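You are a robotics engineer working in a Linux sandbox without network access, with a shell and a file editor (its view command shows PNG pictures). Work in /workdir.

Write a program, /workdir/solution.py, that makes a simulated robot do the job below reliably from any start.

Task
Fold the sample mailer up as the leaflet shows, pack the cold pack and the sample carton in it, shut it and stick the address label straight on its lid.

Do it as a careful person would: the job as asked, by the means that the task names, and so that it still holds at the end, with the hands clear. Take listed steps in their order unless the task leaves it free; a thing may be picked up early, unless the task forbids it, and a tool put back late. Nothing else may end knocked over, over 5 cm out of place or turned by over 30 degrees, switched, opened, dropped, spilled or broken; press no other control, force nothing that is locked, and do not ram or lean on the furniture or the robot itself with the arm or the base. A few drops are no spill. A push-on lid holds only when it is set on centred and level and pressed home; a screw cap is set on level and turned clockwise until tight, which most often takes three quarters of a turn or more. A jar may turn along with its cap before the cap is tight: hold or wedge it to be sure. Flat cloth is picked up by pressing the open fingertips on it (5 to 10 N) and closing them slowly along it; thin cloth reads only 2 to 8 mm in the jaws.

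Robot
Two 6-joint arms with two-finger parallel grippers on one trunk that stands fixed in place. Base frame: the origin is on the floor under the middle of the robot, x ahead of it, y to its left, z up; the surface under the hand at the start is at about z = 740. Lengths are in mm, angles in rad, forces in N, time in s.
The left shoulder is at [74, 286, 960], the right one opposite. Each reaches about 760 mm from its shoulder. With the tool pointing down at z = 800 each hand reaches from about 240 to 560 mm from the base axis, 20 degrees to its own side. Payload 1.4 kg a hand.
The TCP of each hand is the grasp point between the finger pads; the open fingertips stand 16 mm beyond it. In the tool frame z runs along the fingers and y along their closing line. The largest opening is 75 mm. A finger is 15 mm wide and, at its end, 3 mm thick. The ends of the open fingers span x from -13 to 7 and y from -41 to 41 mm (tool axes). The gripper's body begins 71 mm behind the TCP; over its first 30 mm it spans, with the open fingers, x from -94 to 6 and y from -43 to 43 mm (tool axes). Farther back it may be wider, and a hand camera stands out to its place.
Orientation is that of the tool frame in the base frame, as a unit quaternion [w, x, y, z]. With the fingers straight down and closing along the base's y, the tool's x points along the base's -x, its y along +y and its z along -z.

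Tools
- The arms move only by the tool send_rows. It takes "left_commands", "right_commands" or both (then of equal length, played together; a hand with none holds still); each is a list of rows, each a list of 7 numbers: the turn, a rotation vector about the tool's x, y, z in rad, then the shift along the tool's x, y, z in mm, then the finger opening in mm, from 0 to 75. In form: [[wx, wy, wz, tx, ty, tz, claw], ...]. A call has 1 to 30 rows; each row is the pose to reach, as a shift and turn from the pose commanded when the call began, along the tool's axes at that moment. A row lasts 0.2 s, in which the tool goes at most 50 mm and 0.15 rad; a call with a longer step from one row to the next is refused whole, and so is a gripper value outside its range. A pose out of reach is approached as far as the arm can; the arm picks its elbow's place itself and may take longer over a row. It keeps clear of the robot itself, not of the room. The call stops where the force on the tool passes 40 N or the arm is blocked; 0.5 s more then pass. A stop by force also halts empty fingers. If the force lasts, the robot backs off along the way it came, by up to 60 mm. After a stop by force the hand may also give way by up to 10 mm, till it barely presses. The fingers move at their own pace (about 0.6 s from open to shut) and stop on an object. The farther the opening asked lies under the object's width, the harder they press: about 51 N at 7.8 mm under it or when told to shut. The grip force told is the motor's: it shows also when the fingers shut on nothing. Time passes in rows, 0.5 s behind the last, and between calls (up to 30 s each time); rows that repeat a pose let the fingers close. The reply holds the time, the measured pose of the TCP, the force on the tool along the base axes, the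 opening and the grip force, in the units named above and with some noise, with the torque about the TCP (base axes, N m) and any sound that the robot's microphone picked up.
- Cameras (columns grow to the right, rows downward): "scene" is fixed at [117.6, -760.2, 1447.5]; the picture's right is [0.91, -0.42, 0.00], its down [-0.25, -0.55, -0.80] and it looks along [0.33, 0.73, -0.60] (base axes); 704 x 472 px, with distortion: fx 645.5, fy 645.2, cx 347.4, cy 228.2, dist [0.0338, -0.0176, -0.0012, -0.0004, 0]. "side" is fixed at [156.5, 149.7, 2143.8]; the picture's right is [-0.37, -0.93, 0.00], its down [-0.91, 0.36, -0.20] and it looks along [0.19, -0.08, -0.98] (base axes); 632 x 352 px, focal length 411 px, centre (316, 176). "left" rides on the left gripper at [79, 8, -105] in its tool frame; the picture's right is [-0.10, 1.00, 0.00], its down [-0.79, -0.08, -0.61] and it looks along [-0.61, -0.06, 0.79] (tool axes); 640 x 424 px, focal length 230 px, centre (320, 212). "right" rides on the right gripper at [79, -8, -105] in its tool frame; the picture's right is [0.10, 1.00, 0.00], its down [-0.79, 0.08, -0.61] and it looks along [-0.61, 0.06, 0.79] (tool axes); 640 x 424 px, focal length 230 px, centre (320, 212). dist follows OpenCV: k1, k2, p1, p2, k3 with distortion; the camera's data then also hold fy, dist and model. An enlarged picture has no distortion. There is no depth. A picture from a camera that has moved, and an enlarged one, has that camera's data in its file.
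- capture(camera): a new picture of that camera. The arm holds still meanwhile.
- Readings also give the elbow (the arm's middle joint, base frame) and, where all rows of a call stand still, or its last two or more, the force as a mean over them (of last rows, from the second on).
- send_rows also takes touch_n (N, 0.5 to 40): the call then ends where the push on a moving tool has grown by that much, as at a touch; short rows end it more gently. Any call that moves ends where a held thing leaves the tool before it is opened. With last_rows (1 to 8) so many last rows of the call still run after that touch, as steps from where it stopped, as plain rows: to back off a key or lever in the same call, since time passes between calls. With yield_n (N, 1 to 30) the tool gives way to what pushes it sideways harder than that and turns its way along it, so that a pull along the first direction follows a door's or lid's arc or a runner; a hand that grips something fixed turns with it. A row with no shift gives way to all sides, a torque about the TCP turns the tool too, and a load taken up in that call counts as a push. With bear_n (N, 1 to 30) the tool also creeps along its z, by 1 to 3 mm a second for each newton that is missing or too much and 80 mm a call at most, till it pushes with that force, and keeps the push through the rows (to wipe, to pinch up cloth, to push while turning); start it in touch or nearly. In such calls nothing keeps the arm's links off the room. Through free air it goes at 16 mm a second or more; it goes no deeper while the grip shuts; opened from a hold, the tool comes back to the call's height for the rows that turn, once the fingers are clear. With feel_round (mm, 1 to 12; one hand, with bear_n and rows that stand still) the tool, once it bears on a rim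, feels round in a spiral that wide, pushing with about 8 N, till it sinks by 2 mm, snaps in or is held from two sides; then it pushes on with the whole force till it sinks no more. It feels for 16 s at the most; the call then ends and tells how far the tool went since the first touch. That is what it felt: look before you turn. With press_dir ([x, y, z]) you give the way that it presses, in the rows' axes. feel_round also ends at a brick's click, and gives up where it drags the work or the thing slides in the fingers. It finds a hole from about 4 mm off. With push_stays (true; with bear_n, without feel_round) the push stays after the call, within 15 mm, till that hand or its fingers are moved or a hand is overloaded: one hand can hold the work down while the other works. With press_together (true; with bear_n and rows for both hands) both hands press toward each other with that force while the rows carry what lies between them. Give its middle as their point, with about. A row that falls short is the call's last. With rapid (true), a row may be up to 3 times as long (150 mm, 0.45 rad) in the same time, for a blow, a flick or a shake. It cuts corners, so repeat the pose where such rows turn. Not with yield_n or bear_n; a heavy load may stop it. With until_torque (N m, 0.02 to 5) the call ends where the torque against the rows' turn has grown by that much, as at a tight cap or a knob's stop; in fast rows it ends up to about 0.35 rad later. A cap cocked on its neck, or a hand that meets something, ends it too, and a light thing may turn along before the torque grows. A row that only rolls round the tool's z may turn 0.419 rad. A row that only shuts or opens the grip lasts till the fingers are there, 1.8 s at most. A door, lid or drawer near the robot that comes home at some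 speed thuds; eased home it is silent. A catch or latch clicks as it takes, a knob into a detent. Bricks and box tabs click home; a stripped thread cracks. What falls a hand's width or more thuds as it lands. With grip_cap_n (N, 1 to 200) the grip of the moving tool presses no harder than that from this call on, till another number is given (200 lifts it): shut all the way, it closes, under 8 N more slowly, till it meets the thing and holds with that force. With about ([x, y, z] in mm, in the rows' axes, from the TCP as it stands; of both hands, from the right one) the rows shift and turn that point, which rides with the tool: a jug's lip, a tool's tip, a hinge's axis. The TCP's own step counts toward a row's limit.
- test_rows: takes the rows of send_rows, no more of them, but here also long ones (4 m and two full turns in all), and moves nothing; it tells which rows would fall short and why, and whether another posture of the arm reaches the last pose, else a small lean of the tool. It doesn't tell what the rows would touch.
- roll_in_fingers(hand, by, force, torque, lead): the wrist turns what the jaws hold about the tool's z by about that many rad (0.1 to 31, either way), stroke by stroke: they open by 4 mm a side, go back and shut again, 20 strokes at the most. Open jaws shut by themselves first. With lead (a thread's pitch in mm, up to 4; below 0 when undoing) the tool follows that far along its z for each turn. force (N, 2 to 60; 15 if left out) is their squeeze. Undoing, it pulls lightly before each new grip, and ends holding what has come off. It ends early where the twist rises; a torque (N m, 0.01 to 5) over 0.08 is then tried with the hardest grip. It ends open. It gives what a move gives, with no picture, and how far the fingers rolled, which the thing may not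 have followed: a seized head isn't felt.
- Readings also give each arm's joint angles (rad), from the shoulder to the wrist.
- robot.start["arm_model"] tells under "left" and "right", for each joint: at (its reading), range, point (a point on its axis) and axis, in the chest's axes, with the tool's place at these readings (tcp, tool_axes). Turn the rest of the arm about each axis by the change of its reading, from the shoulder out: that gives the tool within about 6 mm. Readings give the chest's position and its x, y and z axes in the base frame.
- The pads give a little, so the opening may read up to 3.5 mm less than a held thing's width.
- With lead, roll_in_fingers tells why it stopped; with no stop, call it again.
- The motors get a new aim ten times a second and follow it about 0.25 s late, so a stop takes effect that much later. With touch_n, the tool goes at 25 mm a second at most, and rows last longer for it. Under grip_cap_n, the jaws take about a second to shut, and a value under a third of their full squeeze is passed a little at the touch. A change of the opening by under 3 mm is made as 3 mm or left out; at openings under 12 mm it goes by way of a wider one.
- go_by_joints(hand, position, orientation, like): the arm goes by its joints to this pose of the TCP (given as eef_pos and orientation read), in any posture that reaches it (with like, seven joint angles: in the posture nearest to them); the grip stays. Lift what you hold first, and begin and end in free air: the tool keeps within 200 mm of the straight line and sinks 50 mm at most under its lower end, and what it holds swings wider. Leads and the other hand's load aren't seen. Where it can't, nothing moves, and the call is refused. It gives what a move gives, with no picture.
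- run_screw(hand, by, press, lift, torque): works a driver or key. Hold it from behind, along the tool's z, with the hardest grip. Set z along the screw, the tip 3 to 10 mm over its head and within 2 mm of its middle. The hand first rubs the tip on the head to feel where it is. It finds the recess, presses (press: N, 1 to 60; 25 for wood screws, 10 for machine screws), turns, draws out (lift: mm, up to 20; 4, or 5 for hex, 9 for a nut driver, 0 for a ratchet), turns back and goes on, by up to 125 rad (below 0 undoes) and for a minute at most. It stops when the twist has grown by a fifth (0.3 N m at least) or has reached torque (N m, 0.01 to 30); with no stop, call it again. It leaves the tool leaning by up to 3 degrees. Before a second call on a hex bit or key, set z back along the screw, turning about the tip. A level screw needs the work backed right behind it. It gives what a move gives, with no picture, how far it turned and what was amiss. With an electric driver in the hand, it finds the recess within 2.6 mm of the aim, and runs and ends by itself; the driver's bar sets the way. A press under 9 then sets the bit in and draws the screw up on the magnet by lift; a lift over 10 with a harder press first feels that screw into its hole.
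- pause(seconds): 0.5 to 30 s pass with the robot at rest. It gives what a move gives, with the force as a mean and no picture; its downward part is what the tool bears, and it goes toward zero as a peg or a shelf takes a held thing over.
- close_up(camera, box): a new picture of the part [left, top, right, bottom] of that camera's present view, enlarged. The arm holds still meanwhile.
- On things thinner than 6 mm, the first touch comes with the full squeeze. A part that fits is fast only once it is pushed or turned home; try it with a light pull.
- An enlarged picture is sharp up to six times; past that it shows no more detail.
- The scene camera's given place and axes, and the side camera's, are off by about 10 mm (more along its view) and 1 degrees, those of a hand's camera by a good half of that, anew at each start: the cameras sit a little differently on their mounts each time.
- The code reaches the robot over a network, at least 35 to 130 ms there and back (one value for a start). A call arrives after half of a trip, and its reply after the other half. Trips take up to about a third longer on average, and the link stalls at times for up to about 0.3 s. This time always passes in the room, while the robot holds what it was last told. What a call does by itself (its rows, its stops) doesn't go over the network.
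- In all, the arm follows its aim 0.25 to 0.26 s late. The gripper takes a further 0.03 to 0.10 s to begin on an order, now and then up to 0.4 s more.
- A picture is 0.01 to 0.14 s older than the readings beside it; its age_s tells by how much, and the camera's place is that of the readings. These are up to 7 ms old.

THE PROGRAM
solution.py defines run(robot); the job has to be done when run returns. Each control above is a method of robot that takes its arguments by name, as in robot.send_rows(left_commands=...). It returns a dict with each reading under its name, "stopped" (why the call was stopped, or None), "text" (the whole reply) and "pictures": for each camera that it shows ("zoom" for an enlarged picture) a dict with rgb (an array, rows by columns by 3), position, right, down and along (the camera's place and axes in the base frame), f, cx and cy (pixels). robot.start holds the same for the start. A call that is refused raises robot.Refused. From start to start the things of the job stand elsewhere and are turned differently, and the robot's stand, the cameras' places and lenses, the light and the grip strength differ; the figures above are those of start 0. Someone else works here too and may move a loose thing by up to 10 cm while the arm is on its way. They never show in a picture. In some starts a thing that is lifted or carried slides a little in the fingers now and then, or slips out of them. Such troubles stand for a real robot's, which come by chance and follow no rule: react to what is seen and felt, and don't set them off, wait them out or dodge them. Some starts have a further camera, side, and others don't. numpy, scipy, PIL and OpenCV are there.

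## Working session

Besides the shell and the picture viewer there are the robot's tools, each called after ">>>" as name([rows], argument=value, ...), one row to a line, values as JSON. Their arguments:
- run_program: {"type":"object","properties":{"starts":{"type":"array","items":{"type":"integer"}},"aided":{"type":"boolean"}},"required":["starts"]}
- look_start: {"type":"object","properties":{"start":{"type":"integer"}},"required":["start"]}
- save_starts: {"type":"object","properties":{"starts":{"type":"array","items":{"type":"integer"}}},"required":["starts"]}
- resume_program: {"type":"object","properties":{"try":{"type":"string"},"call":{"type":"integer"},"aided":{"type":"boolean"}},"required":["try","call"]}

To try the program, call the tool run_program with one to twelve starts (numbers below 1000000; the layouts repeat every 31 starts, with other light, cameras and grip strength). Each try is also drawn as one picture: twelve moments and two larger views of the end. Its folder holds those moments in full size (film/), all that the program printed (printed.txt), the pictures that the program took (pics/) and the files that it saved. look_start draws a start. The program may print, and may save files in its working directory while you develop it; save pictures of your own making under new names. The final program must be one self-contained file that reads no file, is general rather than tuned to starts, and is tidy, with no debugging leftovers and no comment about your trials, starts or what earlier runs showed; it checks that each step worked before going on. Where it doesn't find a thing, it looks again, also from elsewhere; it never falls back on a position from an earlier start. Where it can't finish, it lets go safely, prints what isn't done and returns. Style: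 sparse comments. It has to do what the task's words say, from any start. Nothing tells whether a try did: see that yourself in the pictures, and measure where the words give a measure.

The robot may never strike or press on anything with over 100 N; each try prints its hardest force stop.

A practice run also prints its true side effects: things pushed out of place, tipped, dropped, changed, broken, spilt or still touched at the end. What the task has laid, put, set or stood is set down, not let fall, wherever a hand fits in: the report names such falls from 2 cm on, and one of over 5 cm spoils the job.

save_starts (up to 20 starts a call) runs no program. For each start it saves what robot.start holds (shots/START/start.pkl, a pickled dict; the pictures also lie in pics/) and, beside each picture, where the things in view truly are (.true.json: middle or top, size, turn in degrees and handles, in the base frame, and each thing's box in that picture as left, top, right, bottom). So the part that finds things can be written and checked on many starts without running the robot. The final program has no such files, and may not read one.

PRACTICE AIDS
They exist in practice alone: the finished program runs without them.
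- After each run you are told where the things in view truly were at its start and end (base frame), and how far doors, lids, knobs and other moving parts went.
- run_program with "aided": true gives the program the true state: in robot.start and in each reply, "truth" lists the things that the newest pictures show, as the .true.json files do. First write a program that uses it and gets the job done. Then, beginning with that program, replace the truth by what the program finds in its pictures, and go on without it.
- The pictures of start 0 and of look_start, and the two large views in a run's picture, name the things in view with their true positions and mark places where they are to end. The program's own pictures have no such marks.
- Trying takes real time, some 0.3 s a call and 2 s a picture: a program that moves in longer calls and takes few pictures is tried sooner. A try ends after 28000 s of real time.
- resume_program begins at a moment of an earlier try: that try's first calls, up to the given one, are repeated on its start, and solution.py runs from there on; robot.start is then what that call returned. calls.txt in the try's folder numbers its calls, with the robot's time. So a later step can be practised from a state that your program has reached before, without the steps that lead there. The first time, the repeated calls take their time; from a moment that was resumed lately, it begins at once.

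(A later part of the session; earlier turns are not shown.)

View /workdir/tmp/m.png

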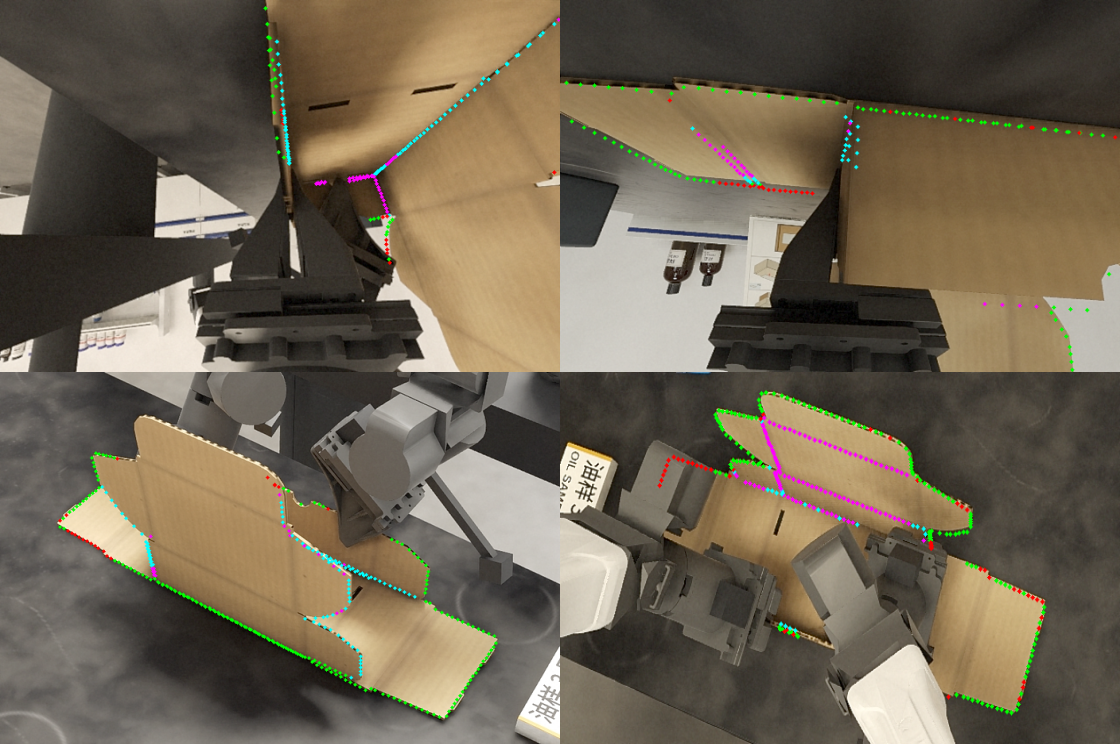

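```bash
cd /workdir; wc -l src/*.py dev/*.py; ls runs | tail -15
```

```text
   209 src/a_geom.py
   199 src/b_arm.py
   255 src/c_vis.py
   109 src/d_cal.py
    72 src/e_box.py
   159 src/e_fit.py
   139 src/f_room.py
    72 src/f_way.py
   236 src/g_bench.py
   224 src/h_setup.py
   322 src/i_fold.py
    73 src/j_pack.py
    99 src/k_shut.py
   119 src/l_label.py
    39 src/m_run.py
    14 dev/beam.py
    35 dev/bot0.py
    12 dev/build.py
    30 dev/calfit.py
    40 dev/calfit2.py
    18 dev/chk.py
   189 dev/common.py
    52 dev/dry.py
    37 dev/e1.py
    13 dev/e10.py
    20 dev/e11.py
    14 dev/e12.py
    13 dev/e13.py
    17 dev/e14.py
    22 dev/e15.py
    15 dev/e16.py
    14 dev/e17.py
    19 dev/e18.py
    37 dev/e19.py
    21 dev/e2.py
    22 dev/e20.py
    31 dev/e21.py
    31 dev/e22.py
    16 dev/e23.py
    10 dev/e24.py
    17 dev/e25.py
    11 dev/e26.py
    12 dev/e27.py
    25 dev/e28.py
    19 dev/e29.py
    26 dev/e3.py
    16 dev/e30.py
    17 dev/e31.py
    10 dev/e32.py
     6 dev/e33.py
    10 dev/e34.py
    23 dev/e35.py
     9 dev/e36.py
     4 dev/e37.py
     8 dev/e38.py
    14 dev/e39.py
    19 dev/e4.py
    24 dev/e40.py
    30 dev/e5.py
    20 dev/e6.py
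    18 dev/e7.py
    19 dev/e8.py
    41 dev/e9.py
     7 dev/ed.py
    19 dev/fr.py
   141 dev/harness.py
   102 dev/harness_old.py
    40 dev/kin.py
    16 dev/kin0.py
    26 dev/lay.py
    15 dev/ld.py
   124 dev/lib0.py
    13 dev/mont.py
    46 dev/opt.py
    36 dev/outline.py
    15 dev/rect.py
    15 dev/t_choose.py
    10 dev/t_find.py
    33 dev/t_fit.py
    29 dev/t_foot.py
    20 dev/t_items.py
    13 dev/t_lay.py
    29 dev/t_limit.py
    28 dev/t_map.py
    26 dev/t_push.py
    13 dev/t_rect.py
    37 dev/t_sites.py
     8 dev/t_tab.py
    12 dev/t_things.py
    12 dev/tri.py
    49 dev/vis0.py
     5 dev/x1.py
  4405 total
064_start16
065_start16
066_start16
067_start16
068_start16
069_start16
070_start16
071_start16
072_start16
073_start16
074_start16
075_start16
076_start16
077_start16
078_start16
```

```bash
cd /workdir; cat src/a_geom.py src/b_arm.py
```

```text
"""Folds the sample mailer, packs it, shuts it and sticks the address label on its lid."""
import contextlib
import functools

import cv2
import numpy as np
from scipy.sparse.csgraph import dijkstra
from scipy.spatial.transform import Rotation

HANDS = ("left", "right")
SIDE = {"left": 1, "right": -1}
TABLE = 740.0
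CARD = 2.7
UP = np.array([0.0, 0.0, 1.0])


class Trouble(Exception):
    """A step that could not be done."""


class Miss(Trouble):
    """A try that went wrong and has left the hand free for another."""


# ---------------------------------------------------------------- geometry

def vec(*v):
    return np.array(v, float)


def unit(v):
    return np.asarray(v, float) / np.linalg.norm(v)


def rot(v):
    return cv2.Rodrigues(np.asarray(v, float))[0]


def rotvec(R):
    return Rotation.from_matrix(R).as_rotvec()


def rx(deg):
    return rot([np.radians(deg), 0, 0])


def ry(deg):
    return rot([0, np.radians(deg), 0])


def rz(deg):
    return rot([0, 0, np.radians(deg)])


def pose(R=np.eye(3), p=(0, 0, 0)):
    T = np.eye(4)
    T[:3, :3], T[:3, 3] = R, p
    return T


def shift(*p):
    return pose(p=p)


def twist(v):
    return pose(rot(v[:3]), v[3:6])


def inv(T):
    return pose(T[:3, :3].T, -T[:3, :3].T @ T[:3, 3])


def tf(T, X):
    return np.asarray(X, float) @ T[:3, :3].T + T[:3, 3]


def flat(x, y, yaw, z=TABLE):
    return pose(rz(yaw), (x, y, z))


def about(point, R):
    return shift(*point) @ pose(R) @ shift(*-vec(*point))


def raised(T, height):
    return shift(0, 0, height) @ T


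def backed(T, distance):
    return T @ shift(0, 0, -distance)


def yaw_of(T):
    return np.degrees(np.arctan2(T[1, 0], T[0, 0]))


def wrap(deg, period=360):
    return (deg + period / 2) % period - period / 2


def between(A, B, s):
    return pose(A[:3, :3] @ rot(s * rotvec(A[:3, :3].T @ B[:3, :3])), A[:3, 3] + s * (B[:3, 3] - A[:3, 3]))


def apart(A, B):
    return np.linalg.norm(B[:3, 3] - A[:3, 3]), np.linalg.norm(rotvec(A[:3, :3].T @ B[:3, :3]))


def best(options):
    """The option with the highest score, which comes first in it."""
    return max(options, key=lambda option: option[0])


def line(A, B, step, turn=0.11):
    d, a = apart(A, B)
    n = max(1, int(np.ceil(max(d / step, a / turn))))
    return [between(A, B, (i + 1) / n) for i in range(n)]


# ---------------------------------------------------------------- arm kinematics
# Poses are those of the tip frame: tool axes, origin between the ends of the fingers.

LOW = vec(-2.583, -1.536, 0.035, -1.536, 0.035, -2.059)
HIGH = vec(3.019, 2.059, 3.054, 1.536, 3.107, 2.059)
Q0 = vec(0, 0, np.pi / 2, np.pi / 2, np.pi / 2, 0)
JOINTS = np.array([[0, 0, 0], [20, 0, 0], [20, 0, 264], [265, 0, 324], [265, 0, 250], [265, 0, 214.7]], float)
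MASSES = ((1, 1.47, (20, 0, 132)), (2, 0.98, (140, 0, 318)), (3, 0.47, (295, 0, 272)),
          (4, 0.40, (265, 0, 245)), (5, 0.65, (265, 0, 170)))
DOWN = np.diag([-1.0, 1.0, -1.0])
TIP = shift(0, 0, 16)
STIFFNESS = vec(80, 80, 80, 10, 10, 10)


def shoulder(hand):
    return vec(60, 300 * SIDE[hand], 960)


def links(hand, q):
    """The links' displacements from the reference posture, and the joints' points and axes."""
    s = SIDE[hand]
    axes = np.array([[0, 0, -s], [0, 1, 0], [0, 1, 0], [0, 1, 0], [s, 0, 0], [0, 0, s]], float)
    T, frames, points, dirs = pose(p=shoulder(hand)), [], [], []
    for P, axis, angle in zip(JOINTS, axes, q - Q0):
        points.append(tf(T, P))
        dirs.append(T[:3, :3] @ axis)
        R = rot(axis * angle)
        T = T @ pose(R, P - R @ P)
        frames.append(T)
    return frames, np.array(points), np.array(dirs)


def forward(hand, q):
    return links(hand, q)[0][-1] @ pose(DOWN, (221, 0, 67.7))


def inverse(hand, T):
    s, R = SIDE[hand], T[:3, :3]
    W = T[:3, 3] - 44 * R[:, 0] - 182.3 * R[:, 2] - shoulder(hand)
    azimuth = np.arctan2(W[1], W[0])
    L = rot([0, 0, -azimuth]) @ R @ DOWN
    pitch, lean, roll = np.arctan2(L[0, 2], L[2, 2]), -np.arcsin(np.clip(L[1, 2], -1, 1)), np.arctan2(L[1, 0], L[1, 1])
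    r, z = np.hypot(W[0], W[1]) - 20 + 74 * np.sin(pitch), W[2] + 74 * np.cos(pitch)
    upper, lower = 264, np.hypot(245, 60)
    cosine = (r * r + z * z - upper ** 2 - lower ** 2) / (2 * upper * lower)
    if abs(cosine) > 1:
        return None
    bend = np.arccos(cosine)
    q2 = np.arctan2(r, z) - np.arctan2(lower * np.sin(bend), upper + lower * np.cos(bend))
    q3 = bend - np.arctan2(245, 60)
    return vec(-s * azimuth, q2, q3, pitch - q2 - q3, s * lean, s * roll) + Q0


def margin(hand, T):
    """How far, in rad, the joints stay from their ends (and the elbow from straight) at this pose."""
    q = inverse(hand, T)
    return -1.0 if q is None else min((q - LOW).min(), (HIGH - q).min(), q[2] - 0.45)


def swing(hand, A, B):
    """The poses from A to B with all joints turning evenly."""
    a, b = inverse(hand, A), inverse(hand, B)
    if a is None or b is None:
        raise Trouble(f"the {hand} hand does not reach {B[:3, 3].round()}")
    n = int(max(abs(b - a).max() / 0.11, apart(A, B)[0] / 40)) + 1
    return [forward(hand, a + (b - a) * (i + 1) / n) for i in range(n)]


def gravity(hand, q):
    frames, points, dirs = links(hand, q)
    torque = np.zeros(6)
    for k, mass, centre in MASSES:
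        arm = tf(frames[k], centre) - points[:k + 1]
        torque[:k + 1] += 9.81e-3 * mass * (arm[:, 0] * dirs[:k + 1, 1] - arm[:, 1] * dirs[:k + 1, 0])
    return torque


def jacobian(hand, q):
    """Metres of tip travel per rad, one row a joint."""
    frames, points, dirs = links(hand, q)
    return np.cross(dirs, tf(frames[-1], (221, 0, 67.7)) - points) / 1000


def camera_mount(hand):
    s = SIDE[hand]
    z = unit([-0.6103, -0.0593 * s, 0.79])
    x = vec(-0.0973 * s, 0.9953, 0)
    x = unit(x - z * (x @ z))
    return pose(np.stack([x, np.cross(z, x), z], 1) @ rx(0.08), (79.1, 7.6 * s, -121.1))


# ---------------------------------------------------------------- motion

FLEX = np.radians([0, 0.05, 0.1, 0.38, 0.6, 0])
LASH = np.radians([0.175, 0.11, 0.03, 0.095, 0.125, 0.12])


class Arm:
    """One arm: its calibration, and commands that lead the joints by their friction."""

    def __init__(self, hand):
        self.hand = hand
        self.offsets = np.zeros(6)
        self.base = np.eye(4)
        self.mount = camera_mount(hand)
        self.friction = np.ones(6)
        self.bias = vec(0, -4, 2, 0, 0, 0) / 1000
        self.sense = np.zeros(6)
        self.claw, self.astray = 75.0, False
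        self.q = self.aim = self.command = self.goal = None
        self.force = np.zeros(3)
        self.gap = 75.0

    def band(self, q):
        return self.friction * vec(7, 3 + 2.2 * abs(gravity(self.hand, q)[1]), 13, 15, 14.5, 15.5) / 1000

    def error(self, q, sense):
        return self.offsets + FLEX * gravity(self.hand, q) - LASH * sense

    def true(self, q=None):
        q = self.q if q is None else q
        return self.base @ forward(self.hand, q + self.error(q, self.sense))

    def solids(self):
        """Boxes round the fingers, the gripper, its camera and the links."""
        q, half = self.q + self.error(self.q, self.sense), self.gap / 2
        T, frames = self.true(), [self.base @ F for F in links(self.hand, q)[0]]
        fingers = [solid(T, (back, s * (half - 1), -far), (8, s * (half + thick), -near)) for s in (-1, 1)
                   for back, thick, near, far in ((-14, 8, -1, 18), (-28, 14, 18, 42), (-62, 22, 42, 87))]
        return fingers + [
            solid(T, (-94, -52, -125), (6, 52, -80)), solid(T, (-80, -36, -230), (-8, 36, -125)),
            solid(T, (6, -22, -138), (96, 22, -108)), solid(frames[3], (230, -38, 220), (325, 38, 360)),
            solid(frames[2], (-20, -38, 240), (290, 38, 360)), solid(frames[1], (-25, -45, -40), (65, 45, 290))]

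    def solve(self, T):
        q = inverse(self.hand, inv(self.base) @ T)
        if q is None:
            raise Trouble(f"the {self.hand} hand does not reach {T[:3, 3].round()}")
        return q - self.error(q, 0)

    def lead(self, T, force):
        """The joint command that brings the tip to T and makes it push with the force."""
        q = self.solve(T)
        step = q + LASH * self.sense - self.aim
        self.sense = np.where(step * self.sense < -0.0015, -self.sense, np.where(self.sense == 0, np.sign(step), self.sense))
        q = q + LASH * self.sense
        self.aim = np.where((q - self.aim) * self.sense > 0, q, self.aim)
        self.goal, self.force = T, force
        push = jacobian(self.hand, q) @ force / STIFFNESS
        return np.clip(q + self.band(q) * self.sense + self.bias + push, LOW + 0.005, HIGH - 0.005)

    def learn(self, travel):
        """Refines the friction of the joints that have just run freely."""
        lag = self.command - self.q
        wrong = lag - self.band(self.q) * self.sense - self.bias
        ran = (travel * self.sense > 0.02) & (abs(wrong) < 0.02)
        self.friction += np.where(ran, 0.15 * wrong * self.sense * self.friction / self.band(self.q), 0)
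        self.bias += np.where(ran, 0.15 * wrong, 0)


class Rig:
    """Both arms and the cameras."""

    def __init__(self, robot):
        self.robot = robot
        self.arms = {hand: Arm(hand) for hand in HANDS}
        self.mounts = {name: np.eye(4) for name in robot.start["pictures"] if name not in HANDS}
        self.heard = ""
        self.take(robot.start)
        for hand, arm in self.arms.items():
            arm.aim = arm.command = arm.q
            arm.goal = arm.true()
        self.lenses = {name: View(picture, name, self) for name, picture in robot.start["pictures"].items()}

    def take(self, reply):
        self.reply = reply
        self.heard += "".join(row for row in reply["text"].splitlines() if row.startswith("heard"))
        for hand, arm in self.arms.items():
            arm.q = np.delete(reply[hand + "_joint angles"], 2)
            arm.gap = reply[hand + "_finger_gap"]

    def tip(self, hand):
        return self.arms[hand].true()

    def shortfall(self, hand):
        """The force that would still be needed to bring the tip to its goal."""
        arm = self.arms[hand]
        J = jacobian(hand, arm.q)
        give = 1000 * J.T @ (J / STIFFNESS[:, None])
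        return np.linalg.solve(give + 1.5 * np.eye(3), (arm.goal - arm.true())[:3, 3])

    def jump(self, hand, T):
        """Goes by the joints; this also tells the commanded pose anew."""
        arm = self.arms[hand]
        q = arm.solve(T)
        tcp = forward(hand, q) @ inv(TIP)
        self.take(self.robot.go_by_joints(
            hand=hand, position=tcp[:3, 3].tolist(), like=np.insert(q, 2, 0).tolist(),
            orientation=np.roll(Rotation.from_matrix(tcp[:3, :3]).as_quat(), 1).tolist()))
        arm.command, arm.aim, arm.goal, arm.force = q, arm.q, T, np.zeros(3)
        arm.sense, arm.astray = np.sign(q - arm.q), False

    def send(self, commands, **options):
        """Plays joint commands, each with an opening, as rows of both hands together."""
        count = max(len(c) for c in commands.values())
        last = {hand: (self.arms[hand].command, self.arms[hand].claw) for hand in commands}
        steps = []
        for i in range(count):
            now = {hand: c[min(i, len(c) - 1)] for hand, c in commands.items()}
            spans = [apart(forward(h, last[h][0]) @ inv(TIP), forward(h, now[h][0]) @ inv(TIP)) for h in now]
            n = int(max(max(d / 46, a / 0.138) for d, a in spans)) + 1
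            for k in range(1, n + 1):
                steps.append({h: (last[h][0] + (now[h][0] - last[h][0]) * k / n, now[h][1]) for h in now})
            last = now
        for i in range(0, len(steps), 30):
            chunk, rows = steps[i:i + 30], {}
            for hand in commands:
                origin = TIP @ inv(forward(hand, self.arms[hand].command))
                moves = [(origin @ forward(hand, s[hand][0]) @ inv(TIP), s[hand][1]) for s in chunk]
                rows[hand + "_commands"] = [[*rotvec(D[:3, :3]).tolist(), *D[:3, 3].tolist(), float(c)] for D, c in moves]
            self.take(self.robot.send_rows(**rows, **options))
            for hand in commands:
                self.arms[hand].command, self.arms[hand].claw = chunk[-1][hand]
            halted = [hand for hand in commands if self.reply["stopped"] or f"{hand} hand out of reach" in self.reply["text"]]
            for arm in map(self.arms.get, halted):
                lag = 0 if self.reply["stopped"] else arm.band(arm.q) * arm.sense + arm.bias
                arm.command, arm.aim, arm.goal, arm.astray = arm.q + lag, arm.q, arm.true(), True
            if halted:
                return False
        return True

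    def follow(self, hand, legs, free=False, brace=None, **options):
        """Moves the hand through legs made by to(); the hand named as brace pushes back."""
        arm, rows, pushes = self.arms[hand], [], []
        arm.aim, claw = arm.q if free else arm.aim, arm.claw
        for T, step, force, opening, hold in legs:
            T = arm.goal if T is None else T
            claw, begin = claw if opening is None else opening, arm.force
            poses = line(arm.goal, T, step, min(0.11, 0.02 + 0.006 * step)) if step else swing(hand, arm.goal, T)
            poses = poses if len(poses) > 1 or np.linalg.norm(force - begin) < 4 else poses * 2
            for i, P in enumerate(poses):
                rows.append((arm.lead(P, begin + (force - begin) * (i + 1) / len(poses)), claw))
                pushes.append(arm.force)
            rows += rows[-1:] * hold
            pushes += pushes[-1:] * hold
        commands = {hand: rows}
        if brace:
            holder = self.arms[brace]
            commands[brace] = [(holder.lead(holder.goal, vec(*(-0.55 * push[:2]), holder.force[2])), holder.claw) for push in pushes]
        done = self.send(commands, **options)
        if done and free:
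            arm.learn(rows[-1][0] - rows[max(0, len(rows) - 4)][0])
        return done

    def settle(self, hand, within=1.0):
        """Takes out what is left of the error in free air."""
        arm = self.arms[hand]
        for _ in range(3):
            if np.linalg.norm(arm.true()[:3, 3] - arm.goal[:3, 3]) < within:
                break
            left = arm.solve(arm.goal) + LASH * arm.sense - arm.q
            turn = (left * arm.sense < 0) & (abs(left) > 0.002)
            arm.sense = np.where(turn, -arm.sense, arm.sense)
            arm.aim = arm.solve(arm.goal) + LASH * arm.sense
            turned = arm.aim + 0.9 * arm.band(arm.q) * arm.sense + arm.bias
            self.send({hand: [(np.where(turn, turned, arm.command + np.clip(left, -0.02, 0.02)), arm.claw)] * 2})

    def look(self, camera):
        return View(self.robot.capture(camera=camera)["pictures"][camera], camera, self)

    def zoom(self, camera, points):
        """An enlarged picture that takes in the points, or None where the camera does not face them."""
        lens = self.lenses[camera]
        place = self.tip(camera) @ self.arms[camera].mount if camera in HANDS else self.mounts[camera] @ lens.told
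        X = tf(inv(place), points)
        uv, size = lens.pixels(X), vec(*lens.size)
        if np.mean((X[:, 2] > 20) & lens.inside(uv)) < 0.2:
            return None
        low, high = np.clip(uv.min(0), 0, size), np.clip(uv.max(0), 0, size)
        half = size * np.clip(((high - low) / size).max(), 0.2, 1) / 2
        middle = np.clip((low + high) / 2, half, size - half)
        box = np.r_[middle - half, middle + half].round().astype(int).tolist()
        return View(self.robot.close_up(camera=camera, box=box)["pictures"]["zoom"], camera, self)


def to(T=None, step=30, force=(0, 0, 0), claw=None, hold=0):
    """A leg of a path: its end, mm a row (0: by the joints), the push at its end, the opening, rows of rest."""
    return T, step, vec(*force), claw, hold
```

```bash
cd /workdir; cat src/e_box.py src/f_room.py src/f_way.py src/g_bench.py
```

```text
# ---------------------------------------------------------------- the mailer

def mirrored(points, s):
    return np.array([(s * x, y) for x, y in points], float)


def whole(half):
    return np.array(half + [(-x, y) for x, y in half[::-1]], float)


EAR = [(85, 62), (136, 62), (140.4, 65.8), (140.4, 103.5), (115.1, 117.4), (85, 119.4)]
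WING = [(76.7, 123.5), (86, 125.3), (94, 128.7), (104, 135.7), (114.2, 146.2), (123.8, 159.3), (131.8, 172.4),
        (131.8, 210.2), (76.7, 230)]
INNER = [(158.1, -56), (220.1, -52.8), (220.1, 52.8), (158.1, 56)]

# Each panel: its parent, a point of its crease, the way from the crease into it, its outline. All as they lie flat.
PANELS = {
    "floor": (None, (0, 0), (1, 0), rectangle(-88.2, 88.2, -59, 59)),
    "front": ("floor", (0, -59), (0, -1), whole([(86.3, -59), (86.3, -121.3)] + HALF[4:0:-1])),
    "back": ("floor", (0, 59), (0, 1), rectangle(-86.3, 86.3, 59, 122.2)),
    "lid": ("back", (0, 122.2), (0, 1), rectangle(-78, 78, 122.2, 236.8)),
    "tuck": ("lid", (0, 236.8), (0, 1), whole([(73, 236.8)] + HALF[-5:])),
}
for hand_name, sign in (("left", -1), ("right", 1)):
    PANELS.update({
        hand_name + " front ear": ("front", (85 * sign, 0), (sign, 0), mirrored(EAR, sign) * (1, -1)),
        hand_name + " back ear": ("back", (85 * sign, 0), (sign, 0), mirrored(EAR, sign)),
        hand_name + " outer": ("floor", (88.2 * sign, 0), (sign, 0), mirrored(rectangle(88.2, 151.4, -60.3, 60.3), sign)),
        hand_name + " top": (hand_name + " outer", (151.4 * sign, 0), (sign, 0), mirrored(rectangle(151.4, 158.1, -56, 56), sign)),
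        hand_name + " inner": (hand_name + " top", (158.1 * sign, 0), (sign, 0), mirrored(INNER, sign)),
        hand_name + " wing": ("lid", (76.7 * sign, 0), (sign, 0), mirrored(WING, sign)),
    })


def frame(panel, angles):
    """Where a panel's flat coordinates go, in the mailer's frame, with the creases at these angles."""
    parent, (x, y), (dx, dy), _ = PANELS[panel]
    if parent is None:
        return np.eye(4)
    R, P = rot(np.radians(angles.get(panel, 0)) * vec(dy, -dx, 0)), vec(x, y, CARD / 2)
    return frame(parent, angles) @ pose(R, P - R @ P)


def spot(panel, angles, x, y, z=CARD / 2):
    return tf(frame(panel, angles), (x, y, z))


def tool(point, heading=90.0, tilt=0.0, roll=0.0, lean=0.0):
    """A tip pose in the mailer's frame, for the left hand.

    The fingers tilt so that they point toward heading, and lean to its left. With no roll the jaws close across that
    heading and the camera is underneath; roll turns the hand counterclockwise as seen from above.
    """
    return pose(rz(heading) @ ry(-tilt) @ rx(lean) @ rz(roll) @ DOWN, point)


def for_hand(hand, T):
    """The left hand's pose, or its mirror image for the right hand."""
    return T if hand == "left" else np.diag([-1.0, 1, 1, 1]) @ T @ np.diag([1.0, -1, 1, 1])


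@functools.cache
def hull(gap, depth=0):
    """Points on the hand, in the tip frame, from that far behind the tip on."""
    points = [(x, s * (gap / 2 + thick), -d) for d in range(depth, 88, 8) for s in (-1, 1) for thick in (0, 3 + 0.2 * d)
              for x in np.linspace(7, -13 - 0.75 * max(0, d - 25), 2 + d // 25)]
    points += [(x, y, z) for x in np.linspace(-94, 6, 5) for y in np.linspace(-52, 52, 5) for z in (-87, -117)]
    points += [(35 * np.cos(a) - 44, 35 * np.sin(a), z) for a in np.arange(8) * np.pi / 4 for z in range(-130, -231, -25)]
    points += [(x, 0, -125) for x in (20, 40)] + [(79 + x, y, z - 121) for x in (-16, 16) for y in (-20, 20) for z in (-16, 12)]
    return np.array(points, float)


# ---------------------------------------------------------------- the room

class Block:
    """An upright box on the table: its pose, its half sizes, its height."""

    def __init__(self, place, half, height):
        self.place, self.half, self.height = place, vec(*half), height

    def beside(self, P):
        """Level distances of points from it, negative inside."""
        d = abs((P[..., :2] - self.place[:2, 3]) @ self.place[:2, :2]) - self.half
        return np.linalg.norm(np.maximum(d, 0), axis=-1) + np.minimum(d.max(-1), 0)

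    def solid(self):
        return solid(self.place, (*-self.half, -100), (*self.half, self.height))


class Room:
    """What the hands and the blank have to keep clear of."""

    def __init__(self):
        self.blocks = {"feeder": Block(flat(500, -340, 0), (270, 280), 80), "leaflet": Block(flat(800, 0, 0), (160, 500), 260)}
        self.edge = flat(250, 0, 0)

    def inland(self, P):
        return (P - self.edge[:2, 3]) @ self.edge[:2, 0]

    def solids(self, but=None):
        return [BEAM] + [block.solid() for name, block in self.blocks.items() if name != but]


# ---------------------------------------------------------------- pushing the flat blank

CENTRE, SPREAD = vec(0, 58), 150.0
# Seats for a fingertip in the outline: the place, the open side, how far off it a push may point.
SEATS = [((0, -117), -90, 55), ((0, 298), 90, 10)] + [
    ((s * x, y), 90 + s * (side - 90), cone) for s in (-1, 1) for (x, y), side, cone in (
        ((147, -66), -45, 55), ((147, 66), 45, 55), ((103, 126), 20, 80), ((80, 238), 35, 45), ((200, -60), -90, 10),
        ((200, 60), 90, 10), ((226, 0), 0, 10), ((79, 262), 0, 10), ((138, 192), 0, 10), ((70, -127), -90, 10))]
RIM = edge_points([OUTLINE], 22, 4)[0]


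def carried(states, points):
    """Points of the blank for states (x, y, yaw in rad)."""
    c, s = np.cos(states[..., 2:]), np.sin(states[..., 2:])
    return np.stack([states[..., :1] + c * points[..., 0] - s * points[..., 1],
                     states[..., 1:2] + s * points[..., 0] + c * points[..., 1]], -1)


def strokes():
    """Every push: its seat, the seat's open side, and the blank's path in its own frame."""
    seats, sides, paths = [], [], []
    for point, side, cone in SEATS:
        for off in np.linspace(-cone, cone, 3 + 2 * int(cone / 20)):
            f, r = rz(side + 180 + off)[:2, 0], np.subtract(point, CENTRE)
            w = (r[0] * f[1] - r[1] * f[0]) / SPREAD ** 2 + 1e-7
            pole = CENTRE + vec(-f[1], f[0]) / w
            speed = abs(w) * np.linalg.norm(point - pole)
            for length in (10, 20, 35, 60, 100, 160, 240)[:7 if cone > 10 else 5]:
                a = np.linspace(0, 1, 7) * length * w / speed
                turned = carried(np.c_[0 * a, 0 * a, a], pole[None])[:, 0]
                seats.append(point), sides.append(rz(side)[:2, 0]), paths.append(np.c_[pole - turned, a])
    return np.array(seats, float), np.array(sides), np.array(paths)


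def plan_strokes(room, M, goal, depth=5, width=30):
    """First strokes of the best ways found to push the blank from M to goal, the best one first."""
    seats, sides, paths = strokes()
    target = vec(*tf(goal, (*CENTRE, 0))[:2], np.radians(yaw_of(goal)))

    def crowding(states):
        rim = carried(states, RIM)
        total = np.maximum(0, 55 - room.inland(carried(states, CENTRE[None])[..., 0, :])) / 10
        for block in room.blocks.values():
            total = total + np.maximum(0, 14 - block.beside(rim).min(-1)) / (10 if block.height > 40 else 25)
        return total

    def remainder(states):
        away = np.linalg.norm(carried(states, CENTRE[None])[..., 0, :] - target[:2], axis=-1)
        off = np.hypot(away, 150 * wrap(states[..., 2] - target[2], 2 * np.pi))
        return off / 60 + 1.5 * np.clip((off - 6) / 10, 0, 1)

    states, spent, first = vec(*M[:2, 3], np.radians(yaw_of(M)))[None], np.zeros(1), None
    least = np.full(len(paths), np.inf)
    for _ in range(depth):
        ways = np.concatenate([carried(states[:, None], paths[None, ..., :2]), (states[:, None, None, 2] + paths[..., 2])[..., None]], -1)
        tips = np.concatenate([carried(ways[:, :, 0], (seats + 24 * sides)[None, :, None]),
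                               carried(ways[:, :, ::2], seats[None, :, None, None])[..., 0, :]], 2)
        reach = np.min([np.maximum(abs(np.linalg.norm(tips - shoulder(h)[:2], axis=-1) - 380).max(-1), 110) for h in HANDS], 0)
        fit = (reach < 190) & (room.inland(tips).min(-1) > 14) & (tips[..., 0].min(-1) > 228)
        for block in room.blocks.values():
            fit &= block.beside(tips).min(-1) > (50 if block.height > 40 else 24)
        node, stroke = np.nonzero(fit)
        ends = ways[node, stroke, -1]
        cost = spent[node] + 0.6 + (reach[node, stroke] - 110) / 200
        kept = np.argsort(cost + remainder(ends))[:25 * width]
        node, stroke, ends, cost = node[kept], stroke[kept], ends[kept], cost[kept]
        cost += np.maximum(0, crowding(ways[node, stroke, 2::2]).max(-1) - 0.9 * crowding(states)[node])
        origin = stroke if first is None else first[node]
        np.minimum.at(least, origin, cost + remainder(ends))
        order = np.argsort(cost + remainder(ends))
        cells = np.round(ends[order] / (25, 25, 0.15))
        kept = order[np.sort(np.unique(cells, axis=0, return_index=True)[1])[:width]]
        states, spent, first = ends[kept], cost[kept], origin[kept]
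    return [(seats[k], sides[k], paths[k]) for k in np.argsort(least)[:12] if np.isfinite(least[k])]


def reaching(hand, point, roll):
    """A tip pose at a point near the table, leaning outward as far as its distance asks."""
    d = point[:2] - shoulder(hand)[:2]
    return tool(point, np.degrees(np.arctan2(d[1], d[0])), np.clip((np.linalg.norm(d) - 370) / 5, 0, 42), roll)


def stroke_poses(room, M, seat, side, path):
    """The hand that suits a stroke best and its poses: above, down, seated, along. None if neither can."""
    points = [(*(seat + 24 * side), 70), (*(seat + 24 * side), -1)] + [(*p, -1) for p in carried(path, seat[None])[:, 0]]
    options = []
    for hand in HANDS:
        for roll in range(-90, 91, 30):
            poses = [reaching(hand, p, roll) @ shift(3 * abs(roll) / 90, 0, 0) for p in tf(M, points)]
            if inverse(hand, poses[1]) is not None:
                options.append((ease(hand, poses, room.solids(), hull(0)) - abs(roll) / 900 - np.linalg.norm(poses[4][:3, 3] - shoulder(hand)) / 2000, hand, poses))
    return max((o for o in options if o[0] > -0.15), key=lambda o: o[0], default=(0, None, None))[1:]


def overlook(solids, hand, point, height=130):
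    """A pose from which the hand's camera sees the point well."""
    d = point[:2] - shoulder(hand)[:2]
    options = []
    for pitch in range(0, 46, 9):
        for turn in (0, -25, 25, -50, 50):
            T = tool((0, 0, 0), np.degrees(np.arctan2(d[1], d[0])) + turn, pitch)
            C = T @ camera_mount(hand)
            gaze = C[:3, 2] - 0.25 * C[:3, 1]
            T[:3, 3] = point + vec(0, 0, height) - (C[:3, 3] - gaze * (height + C[2, 3]) / gaze[2]) * (1, 1, 0)
            options.append((ease(hand, [T], solids, hull(60)) - pitch / 150 - abs(turn) / 200, T))
    return best(options)[1]


# ---------------------------------------------------------------- ways through free air

def solid(T, low, high):
    """A box between two corners in the frame T: the inverse of its middle's pose, and its half sizes."""
    low, high = vec(*low), vec(*high)
    return inv(T @ shift(*(low + high) / 2)), abs(high - low) / 2


BEAM = solid(np.eye(4), (-75, -436, 805), (170, 436, 865))
TABLETOP = solid(np.eye(4), (0, -900, 600), (1200, 900, TABLE))


def mailer_solids(M, angles):
    return [solid(M @ frame(name, angles), (*outline.min(0), 0), (*outline.max(0), CARD)) for name, (*_, outline) in PANELS.items()]


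def body(hand, q, points):
    """Points of the tip frame, and some on the wrist and forearm, in the base frame."""
    frames = links(hand, q)[0]
    wrist = [(x, y, z) for x in (230, 325) for y in (-38, 38) for z in (220, 290, 360)]
    forearm = [(x, y, z) for x in range(50, 250, 45) for y in (-35, 35) for z in (290, 360)]
    return np.vstack([tf(frames[-1] @ pose(DOWN, (221, 0, 67.7)), points), tf(frames[3], wrist), tf(frames[2], forearm)])


def distances(points, solids):
    """For each cloud of points, its least distance from the boxes, negative inside."""
    least = np.full(points.shape[:-2], np.inf)
    for F, half in solids:
        d = abs(tf(F, points)) - half
        least = np.minimum(least, (np.linalg.norm(np.maximum(d, 0), axis=-1) + np.minimum(d.max(-1), 0)).min(-1))
    return least


def ease(hand, poses, solids, points):
    """1 where the joints and these points of the hand have ample room in all poses, under 0 where they have none."""
    joints = (min(margin(hand, T) for T in poses) - 0.05) / 0.3
    return joints if joints < 0 else min(1, joints, distances(np.array([tf(T, points) for T in poses]), solids).min() / 25)


def plan_way(hand, A, B, solids, gap, load=None):
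    """Poses to swing through from A to B that leave room to the solids, B the last."""
    points = hull(gap) if load is None else np.vstack([hull(gap), load])
    rng = np.random.default_rng(1)
    a, b = inverse(hand, A), inverse(hand, B)
    if a is None or b is None:
        raise Trouble(f"the {hand} hand does not reach {B[:3, 3].round()}")
    vias = [shift(dx, 0, dz) @ T @ shift(0, 0, -back) for T in (A, B) for dx, dz, back in (
        (0, 0, 40), (0, 0, 90), (0, 40, 0), (0, 100, 0), (0, 180, 0), (-70, 40, 0), (0, 60, 60))]
    vias += [shift(*rng.normal((-20, 60 * SIDE[hand], 70), 80)) @ between(A, B, rng.uniform()) for _ in range(70)]
    nodes = np.array([a, b] + [inverse(hand, T) for T in vias + [park(hand)] if margin(hand, T) > 0.08])
    room = distances(np.array([body(hand, q, points) for q in nodes]), solids)
    kept = np.r_[0, 1, 2 + np.flatnonzero(room[2:] > min(20, room[:2].min() + 5))]
    nodes, room = nodes[kept], np.minimum(room[kept], 28)
    tips = np.array([forward(hand, q)[:3, 3] for q in nodes])
    cost = np.maximum(np.linalg.norm(tips - tips[:, None], axis=-1), 250 * abs(nodes - nodes[:, None]).max(-1)) + 30
    checked = set()
    while True:
        before = dijkstra(cost, indices=0, return_predecessors=True)[1]
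        way = [1]
        while way[0] != 0:
            way.insert(0, before[way[0]])
        fresh = [(i, j) for i, j in zip(way, way[1:]) if (i, j) not in checked]
        if not fresh or len(checked) > 500:
            return [forward(hand, nodes[i]) for i in way[1:]]
        for i, j in fresh:
            s = np.linspace(0, 1, int(cost[i, j] / 18) + 2)
            left = distances(np.array([body(hand, nodes[i] + t * (nodes[j] - nodes[i]), points) for t in s]), solids)
            wanted = np.minimum(28, 0.15 * cost[i, j] * np.minimum(s, 1 - s) + np.where(s < 0.5, room[i], room[j]) - 3)
            cost[i, j] = cost[j, i] = cost[i, j] + 3 * np.sum(np.maximum(0, wanted - left) ** 2)
            checked |= {(i, j), (j, i)}


# ---------------------------------------------------------------- working on the mailer

# N mm a degree that the creases take while they spring.
STIFF = {"front": 5.5, "back": 5.5, "lid": 4.7, "tuck": 4.4, "ear": 1.7, "outer": 3.5, "top": 3.5, "inner": 3.5, "wing": 3.2}
FINGER = np.array([(x, s * (3 + 0.2 * d), -d) for d in range(0, 50, 2) for s in (-1, 1) for x in (7, 0, -8 - 0.2 * d)], float)


def insisting(failure, tries=3):
    """Makes a step that tells whether it has worked be repeated until it has."""
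    def wrap_step(step):
        @functools.wraps(step)
        def repeated(*args):
            for _ in range(tries):
                with contextlib.suppress(Miss):
                    if step(*args):
                        return
            raise Trouble(failure)
        return repeated
    return wrap_step


def other(hand):
    return HANDS[hand == "left"]


def hinged(y, angle):
    return about((0, y, 0), rx(angle))


def against(panel, angles, x, y, *attitude):
    """The pose in which the shut fingers touch the panel's outer face at this place."""
    T = tool(spot(panel, angles, x, y, 0), *attitude)
    F = frame(panel, angles)
    points, outline = tf(inv(F) @ T, FINGER), PANELS[panel][3].astype(np.float32)
    depth = max([z for x, y, z in points if cv2.pointPolygonTest(outline, (x, y), False) >= 0], default=0)
    return shift(*(-depth * F[:3, 2])) @ T


class Bench:
    """Moves given in the mailer's frame for the left hand; the right hand makes their mirror image."""

    def __init__(self, robot):
        self.rig, self.room = Rig(robot), Room()
        self.M, self.angles = None, dict.fromkeys(CREASES, 0.0)
        self.survey, self.things = Survey(self.rig), {}
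        self.sites, self.swept, self.watching = None, None, set()

    def moment(self, crease, angle):
        """What it takes to bend a crease this far from where it rests."""
        return STIFF[crease.split()[-1]] * max(0, min(angle - self.angles[crease], 0.443 * angle + 5))

    def bent(self, crease, angle):
        """Notes the set that a crease keeps after being bent this far."""
        self.angles[crease] = max(self.angles[crease], 0.557 * (angle - 9))

    def axes(self, hand):
        return self.M[:3, :3] * (SIDE[hand], 1, 1)

    def place(self, hand, T):
        return self.M @ for_hand(hand, T)

    def tip(self, hand):
        return for_hand(hand, inv(self.M) @ self.rig.tip(hand))

    def goal(self, hand):
        return for_hand(hand, inv(self.M) @ self.rig.arms[hand].goal)

    def gap(self, hand):
        return self.rig.arms[hand].gap

    def pinches(self, hand):
        """Whether the shut fingers have card between them."""
        return self.rig.arms[hand].claw == 0 and 1 < self.gap(hand) < 12

    def do(self, hand, legs, free=False, braced=False, **options):
        """Follows legs; when braced, the other hand pushes back as it holds the mailer."""
        legs = [(None if T is None else self.place(hand, T), step, self.axes(hand) @ force, claw, hold)
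                for T, step, force, claw, hold in legs]
        return self.rig.follow(hand, legs, free, other(hand) if braced else None, **options)

    def solids(self, hand, but=None):
        """All that this hand has to keep clear of."""
        return [TABLETOP] + self.room.solids(but) + mailer_solids(self.M, self.angles) + self.rig.arms[other(hand)].solids()

    def carry(self, hand, T, load=None, claw=None):
        """Takes the hand through free air to a pose given in the base frame; tells whether it has got there."""
        arm, idle, self.watching = self.rig.arms[hand], self.watching - {hand}, set()
        for watcher in idle:
            self.travel(watcher, park(watcher))
        if arm.astray:
            with contextlib.suppress(self.rig.robot.Refused):
                self.rig.jump(hand, arm.goal)
        gap = round(max(arm.gap, claw or 0))
        way = plan_way(hand, arm.goal, T, self.solids(hand), gap, load)
        return self.rig.follow(hand, [to(P, 0, claw=claw) for P in way] + [to()], free=True)

    def travel(self, hand, T, claw=None):
        there = max(apart(T, self.rig.arms[hand].goal)) < 0.01 and claw in (None, self.rig.arms[hand].claw)
        if not (there or self.carry(hand, T, claw=claw) or self.carry(hand, T, claw=claw)):
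            raise Trouble(f"the {hand} hand was stopped on its way")

    def approach(self, hand, claw, start, *legs):
        """Travels to a pose in the mailer's frame and goes on from there, still in free air."""
        self.travel(hand, self.place(hand, start), claw)
        if not self.do(hand, legs, free=True) or apart(self.tip(hand), self.goal(hand))[0] > 12:
            self.do(hand, [to(leg[0], 12) for leg in legs[-2::-1] if leg[0] is not None] + [to(start, 15)])
            self.look([hand])
            raise Miss(f"something is in the {hand} hand's way")

    def eased(self, hand):
        """Legs that take the push off."""
        return [to(force=self.axes(hand).T @ self.rig.arms[hand].force * 0.4), to()]

    @insisting("the mailer could not be held down")
    def hold(self, hand, T, force):
        """Sets the shut fingers down at T and bears on it."""
        self.lift_off(hand)
        self.approach(hand, 0, raised(T, 45), to(raised(T, 12), 20), to(raised(T, 1), 4))
        return self.do(hand, [to(T), to(force=-force / 2 * UP), to(force=-force * UP, hold=1)])

    def lift_off(self, hand, height=30):
        if self.rig.arms[hand].force.any():
            self.do(hand, self.eased(hand) + [to(raised(self.goal(hand), height), 12)])

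    def let_go(self, hand, claw=30, distance=75):
        self.do(hand, self.eased(hand) + [to(claw=claw, hold=3), to(backed(self.goal(hand), distance), 12)], grip_cap_n=200)

    def sweep(self, hand, stages, step=5):
        """Follows stages of (pose, panel axes, push in those axes), adding what the push falls short."""
        extra = np.zeros(3)
        for stage in stages:
            self.do(hand, [to(T, step, R @ (push + extra)) for T, R, push in stage], braced=True)
            _, R, push = stage[-1]
            short = R.T @ self.axes(hand).T @ self.rig.shortfall(hand)
            extra = np.clip(extra + 0.8 * short, (-2, -2, -0.6 * push[2]), (2, 2, 2 + 0.6 * push[2]))

    def next_site(self):
        self.sites.pop(0)
        return self.sites[0]

    def move_on(self, hand):
        """Slides the mailer to the site of the next stage with the hand that holds it."""
        site = self.next_site()
        for _ in range(2):
            distance, turn = apart(self.M, site)
            if distance > 9 or turn > 0.05:
                self.travel(other(hand), park(other(hand)))
                grip = pose(self.goal(hand)[:3, :3], self.tip(hand)[:3, 3])
                there = for_hand(hand, inv(self.M) @ site @ for_hand(hand, grip))
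                self.do(hand, [to(force=-UP), to(there, 7, -UP), to(force=-12 * UP, hold=1)])
                self.M = site
                self.look([other(hand)])

    def lookout(self, hand, headings=(15, 30, 0, 45)):
        """Takes the hand to where its camera sees the mailer from the side and above."""
        options = []
        for k, heading in enumerate(headings):
            for back, height in ((105, 215), (140, 200), (70, 250)):
                T = self.place(hand, shift(0, 20, 0) @ pose(rz(heading)) @ tool((-back, 0, height), 0, 22))
                options.append((ease(hand, [T], self.solids(hand), hull(60)) - k / 30 - abs(back - 105) / 700, T))
        T, watching, self.watching = best(options)[1], self.watching, set()
        if apart(T, self.rig.arms[hand].goal)[0] > 30:
            self.travel(hand, T, 60)
        self.watching = watching | {hand}

    def pictures(self, room):
        points = np.vstack([mailer_points(self.M, self.angles) + d for d in room * np.vstack([np.eye(3), -np.eye(3)[:2]])])
        return [view for view in (self.rig.zoom(name, points) for name in (*HANDS, *self.rig.mounts)) if view]

    def look(self, hands, *loose):
        """Finds the mailer's place and angles anew; the hands named are free to go and look.

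        With no hand free, unclear pictures leave all as it was expected.
        """
        for far, headings in ((False, (15, 30, 0, 45)), (True, (15, 30, 0, 45)), (True, (60, 75, 45))):
            for hand in hands:
                self.lookout(hand, headings)
            M, angles, share = fit_mailer(self.pictures(130 if far else 35), self.M, self.angles, loose, far)
            if share > 0.52:
                self.M, self.angles = M, angles
            if share > 0.52 or not hands:
                return
        raise Trouble("the mailer does not lie as expected")


class StandIn:
    """A rig that moves nothing, on which all goes well, and which notes the poses asked of it."""

    def __init__(self):
        self.arms, self.poses, self.heard = {hand: Arm(hand) for hand in HANDS}, [], ""
        for hand, arm in self.arms.items():
            arm.goal = park(hand)

    def follow(self, hand, legs, *_, **__):
        arm = self.arms[hand]
        for T, _, force, claw, _ in legs:
            arm.goal, arm.claw = arm.goal if T is None else T, arm.claw if claw is None else claw
            arm.force, arm.gap, self.heard = force, max(arm.claw, CARD), "click"
            if not any(h == hand and max(apart(P, arm.goal) * vec(1, 100)) < 14 for h, P, _ in self.poses):
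                self.poses.append((hand, arm.goal, round(arm.claw)))
        return True

    def tip(self, hand):
        return self.arms[hand].goal

    def shortfall(self, hand):
        return np.zeros(3)

    def settle(self, *_):
        pass


class Rehearsal(Bench):
    """Goes through the folding without the robot, to learn the poses of each stage and the room that it takes."""

    def __init__(self, steps):
        self.rig, self.M, self.angles = StandIn(), np.eye(4), dict.fromkeys(CREASES, 0.0)
        self.stages = [(self.rig.poses, mailer_points(self.M, self.angles))]
        for step in steps:
            step(self)

    def next_site(self):
        self.rig.poses = [(hand, arm.goal, round(arm.claw)) for hand, arm in self.rig.arms.items() if arm.force.any()]
        self.stages.append((self.rig.poses, mailer_points(self.M, self.angles)))
        return self.M

    def travel(self, hand, T, claw=None):
        self.rig.follow(hand, [to(T, claw=claw)])

    def lookout(self, *_):
        pass

    def look(self, *_):
        pass
```

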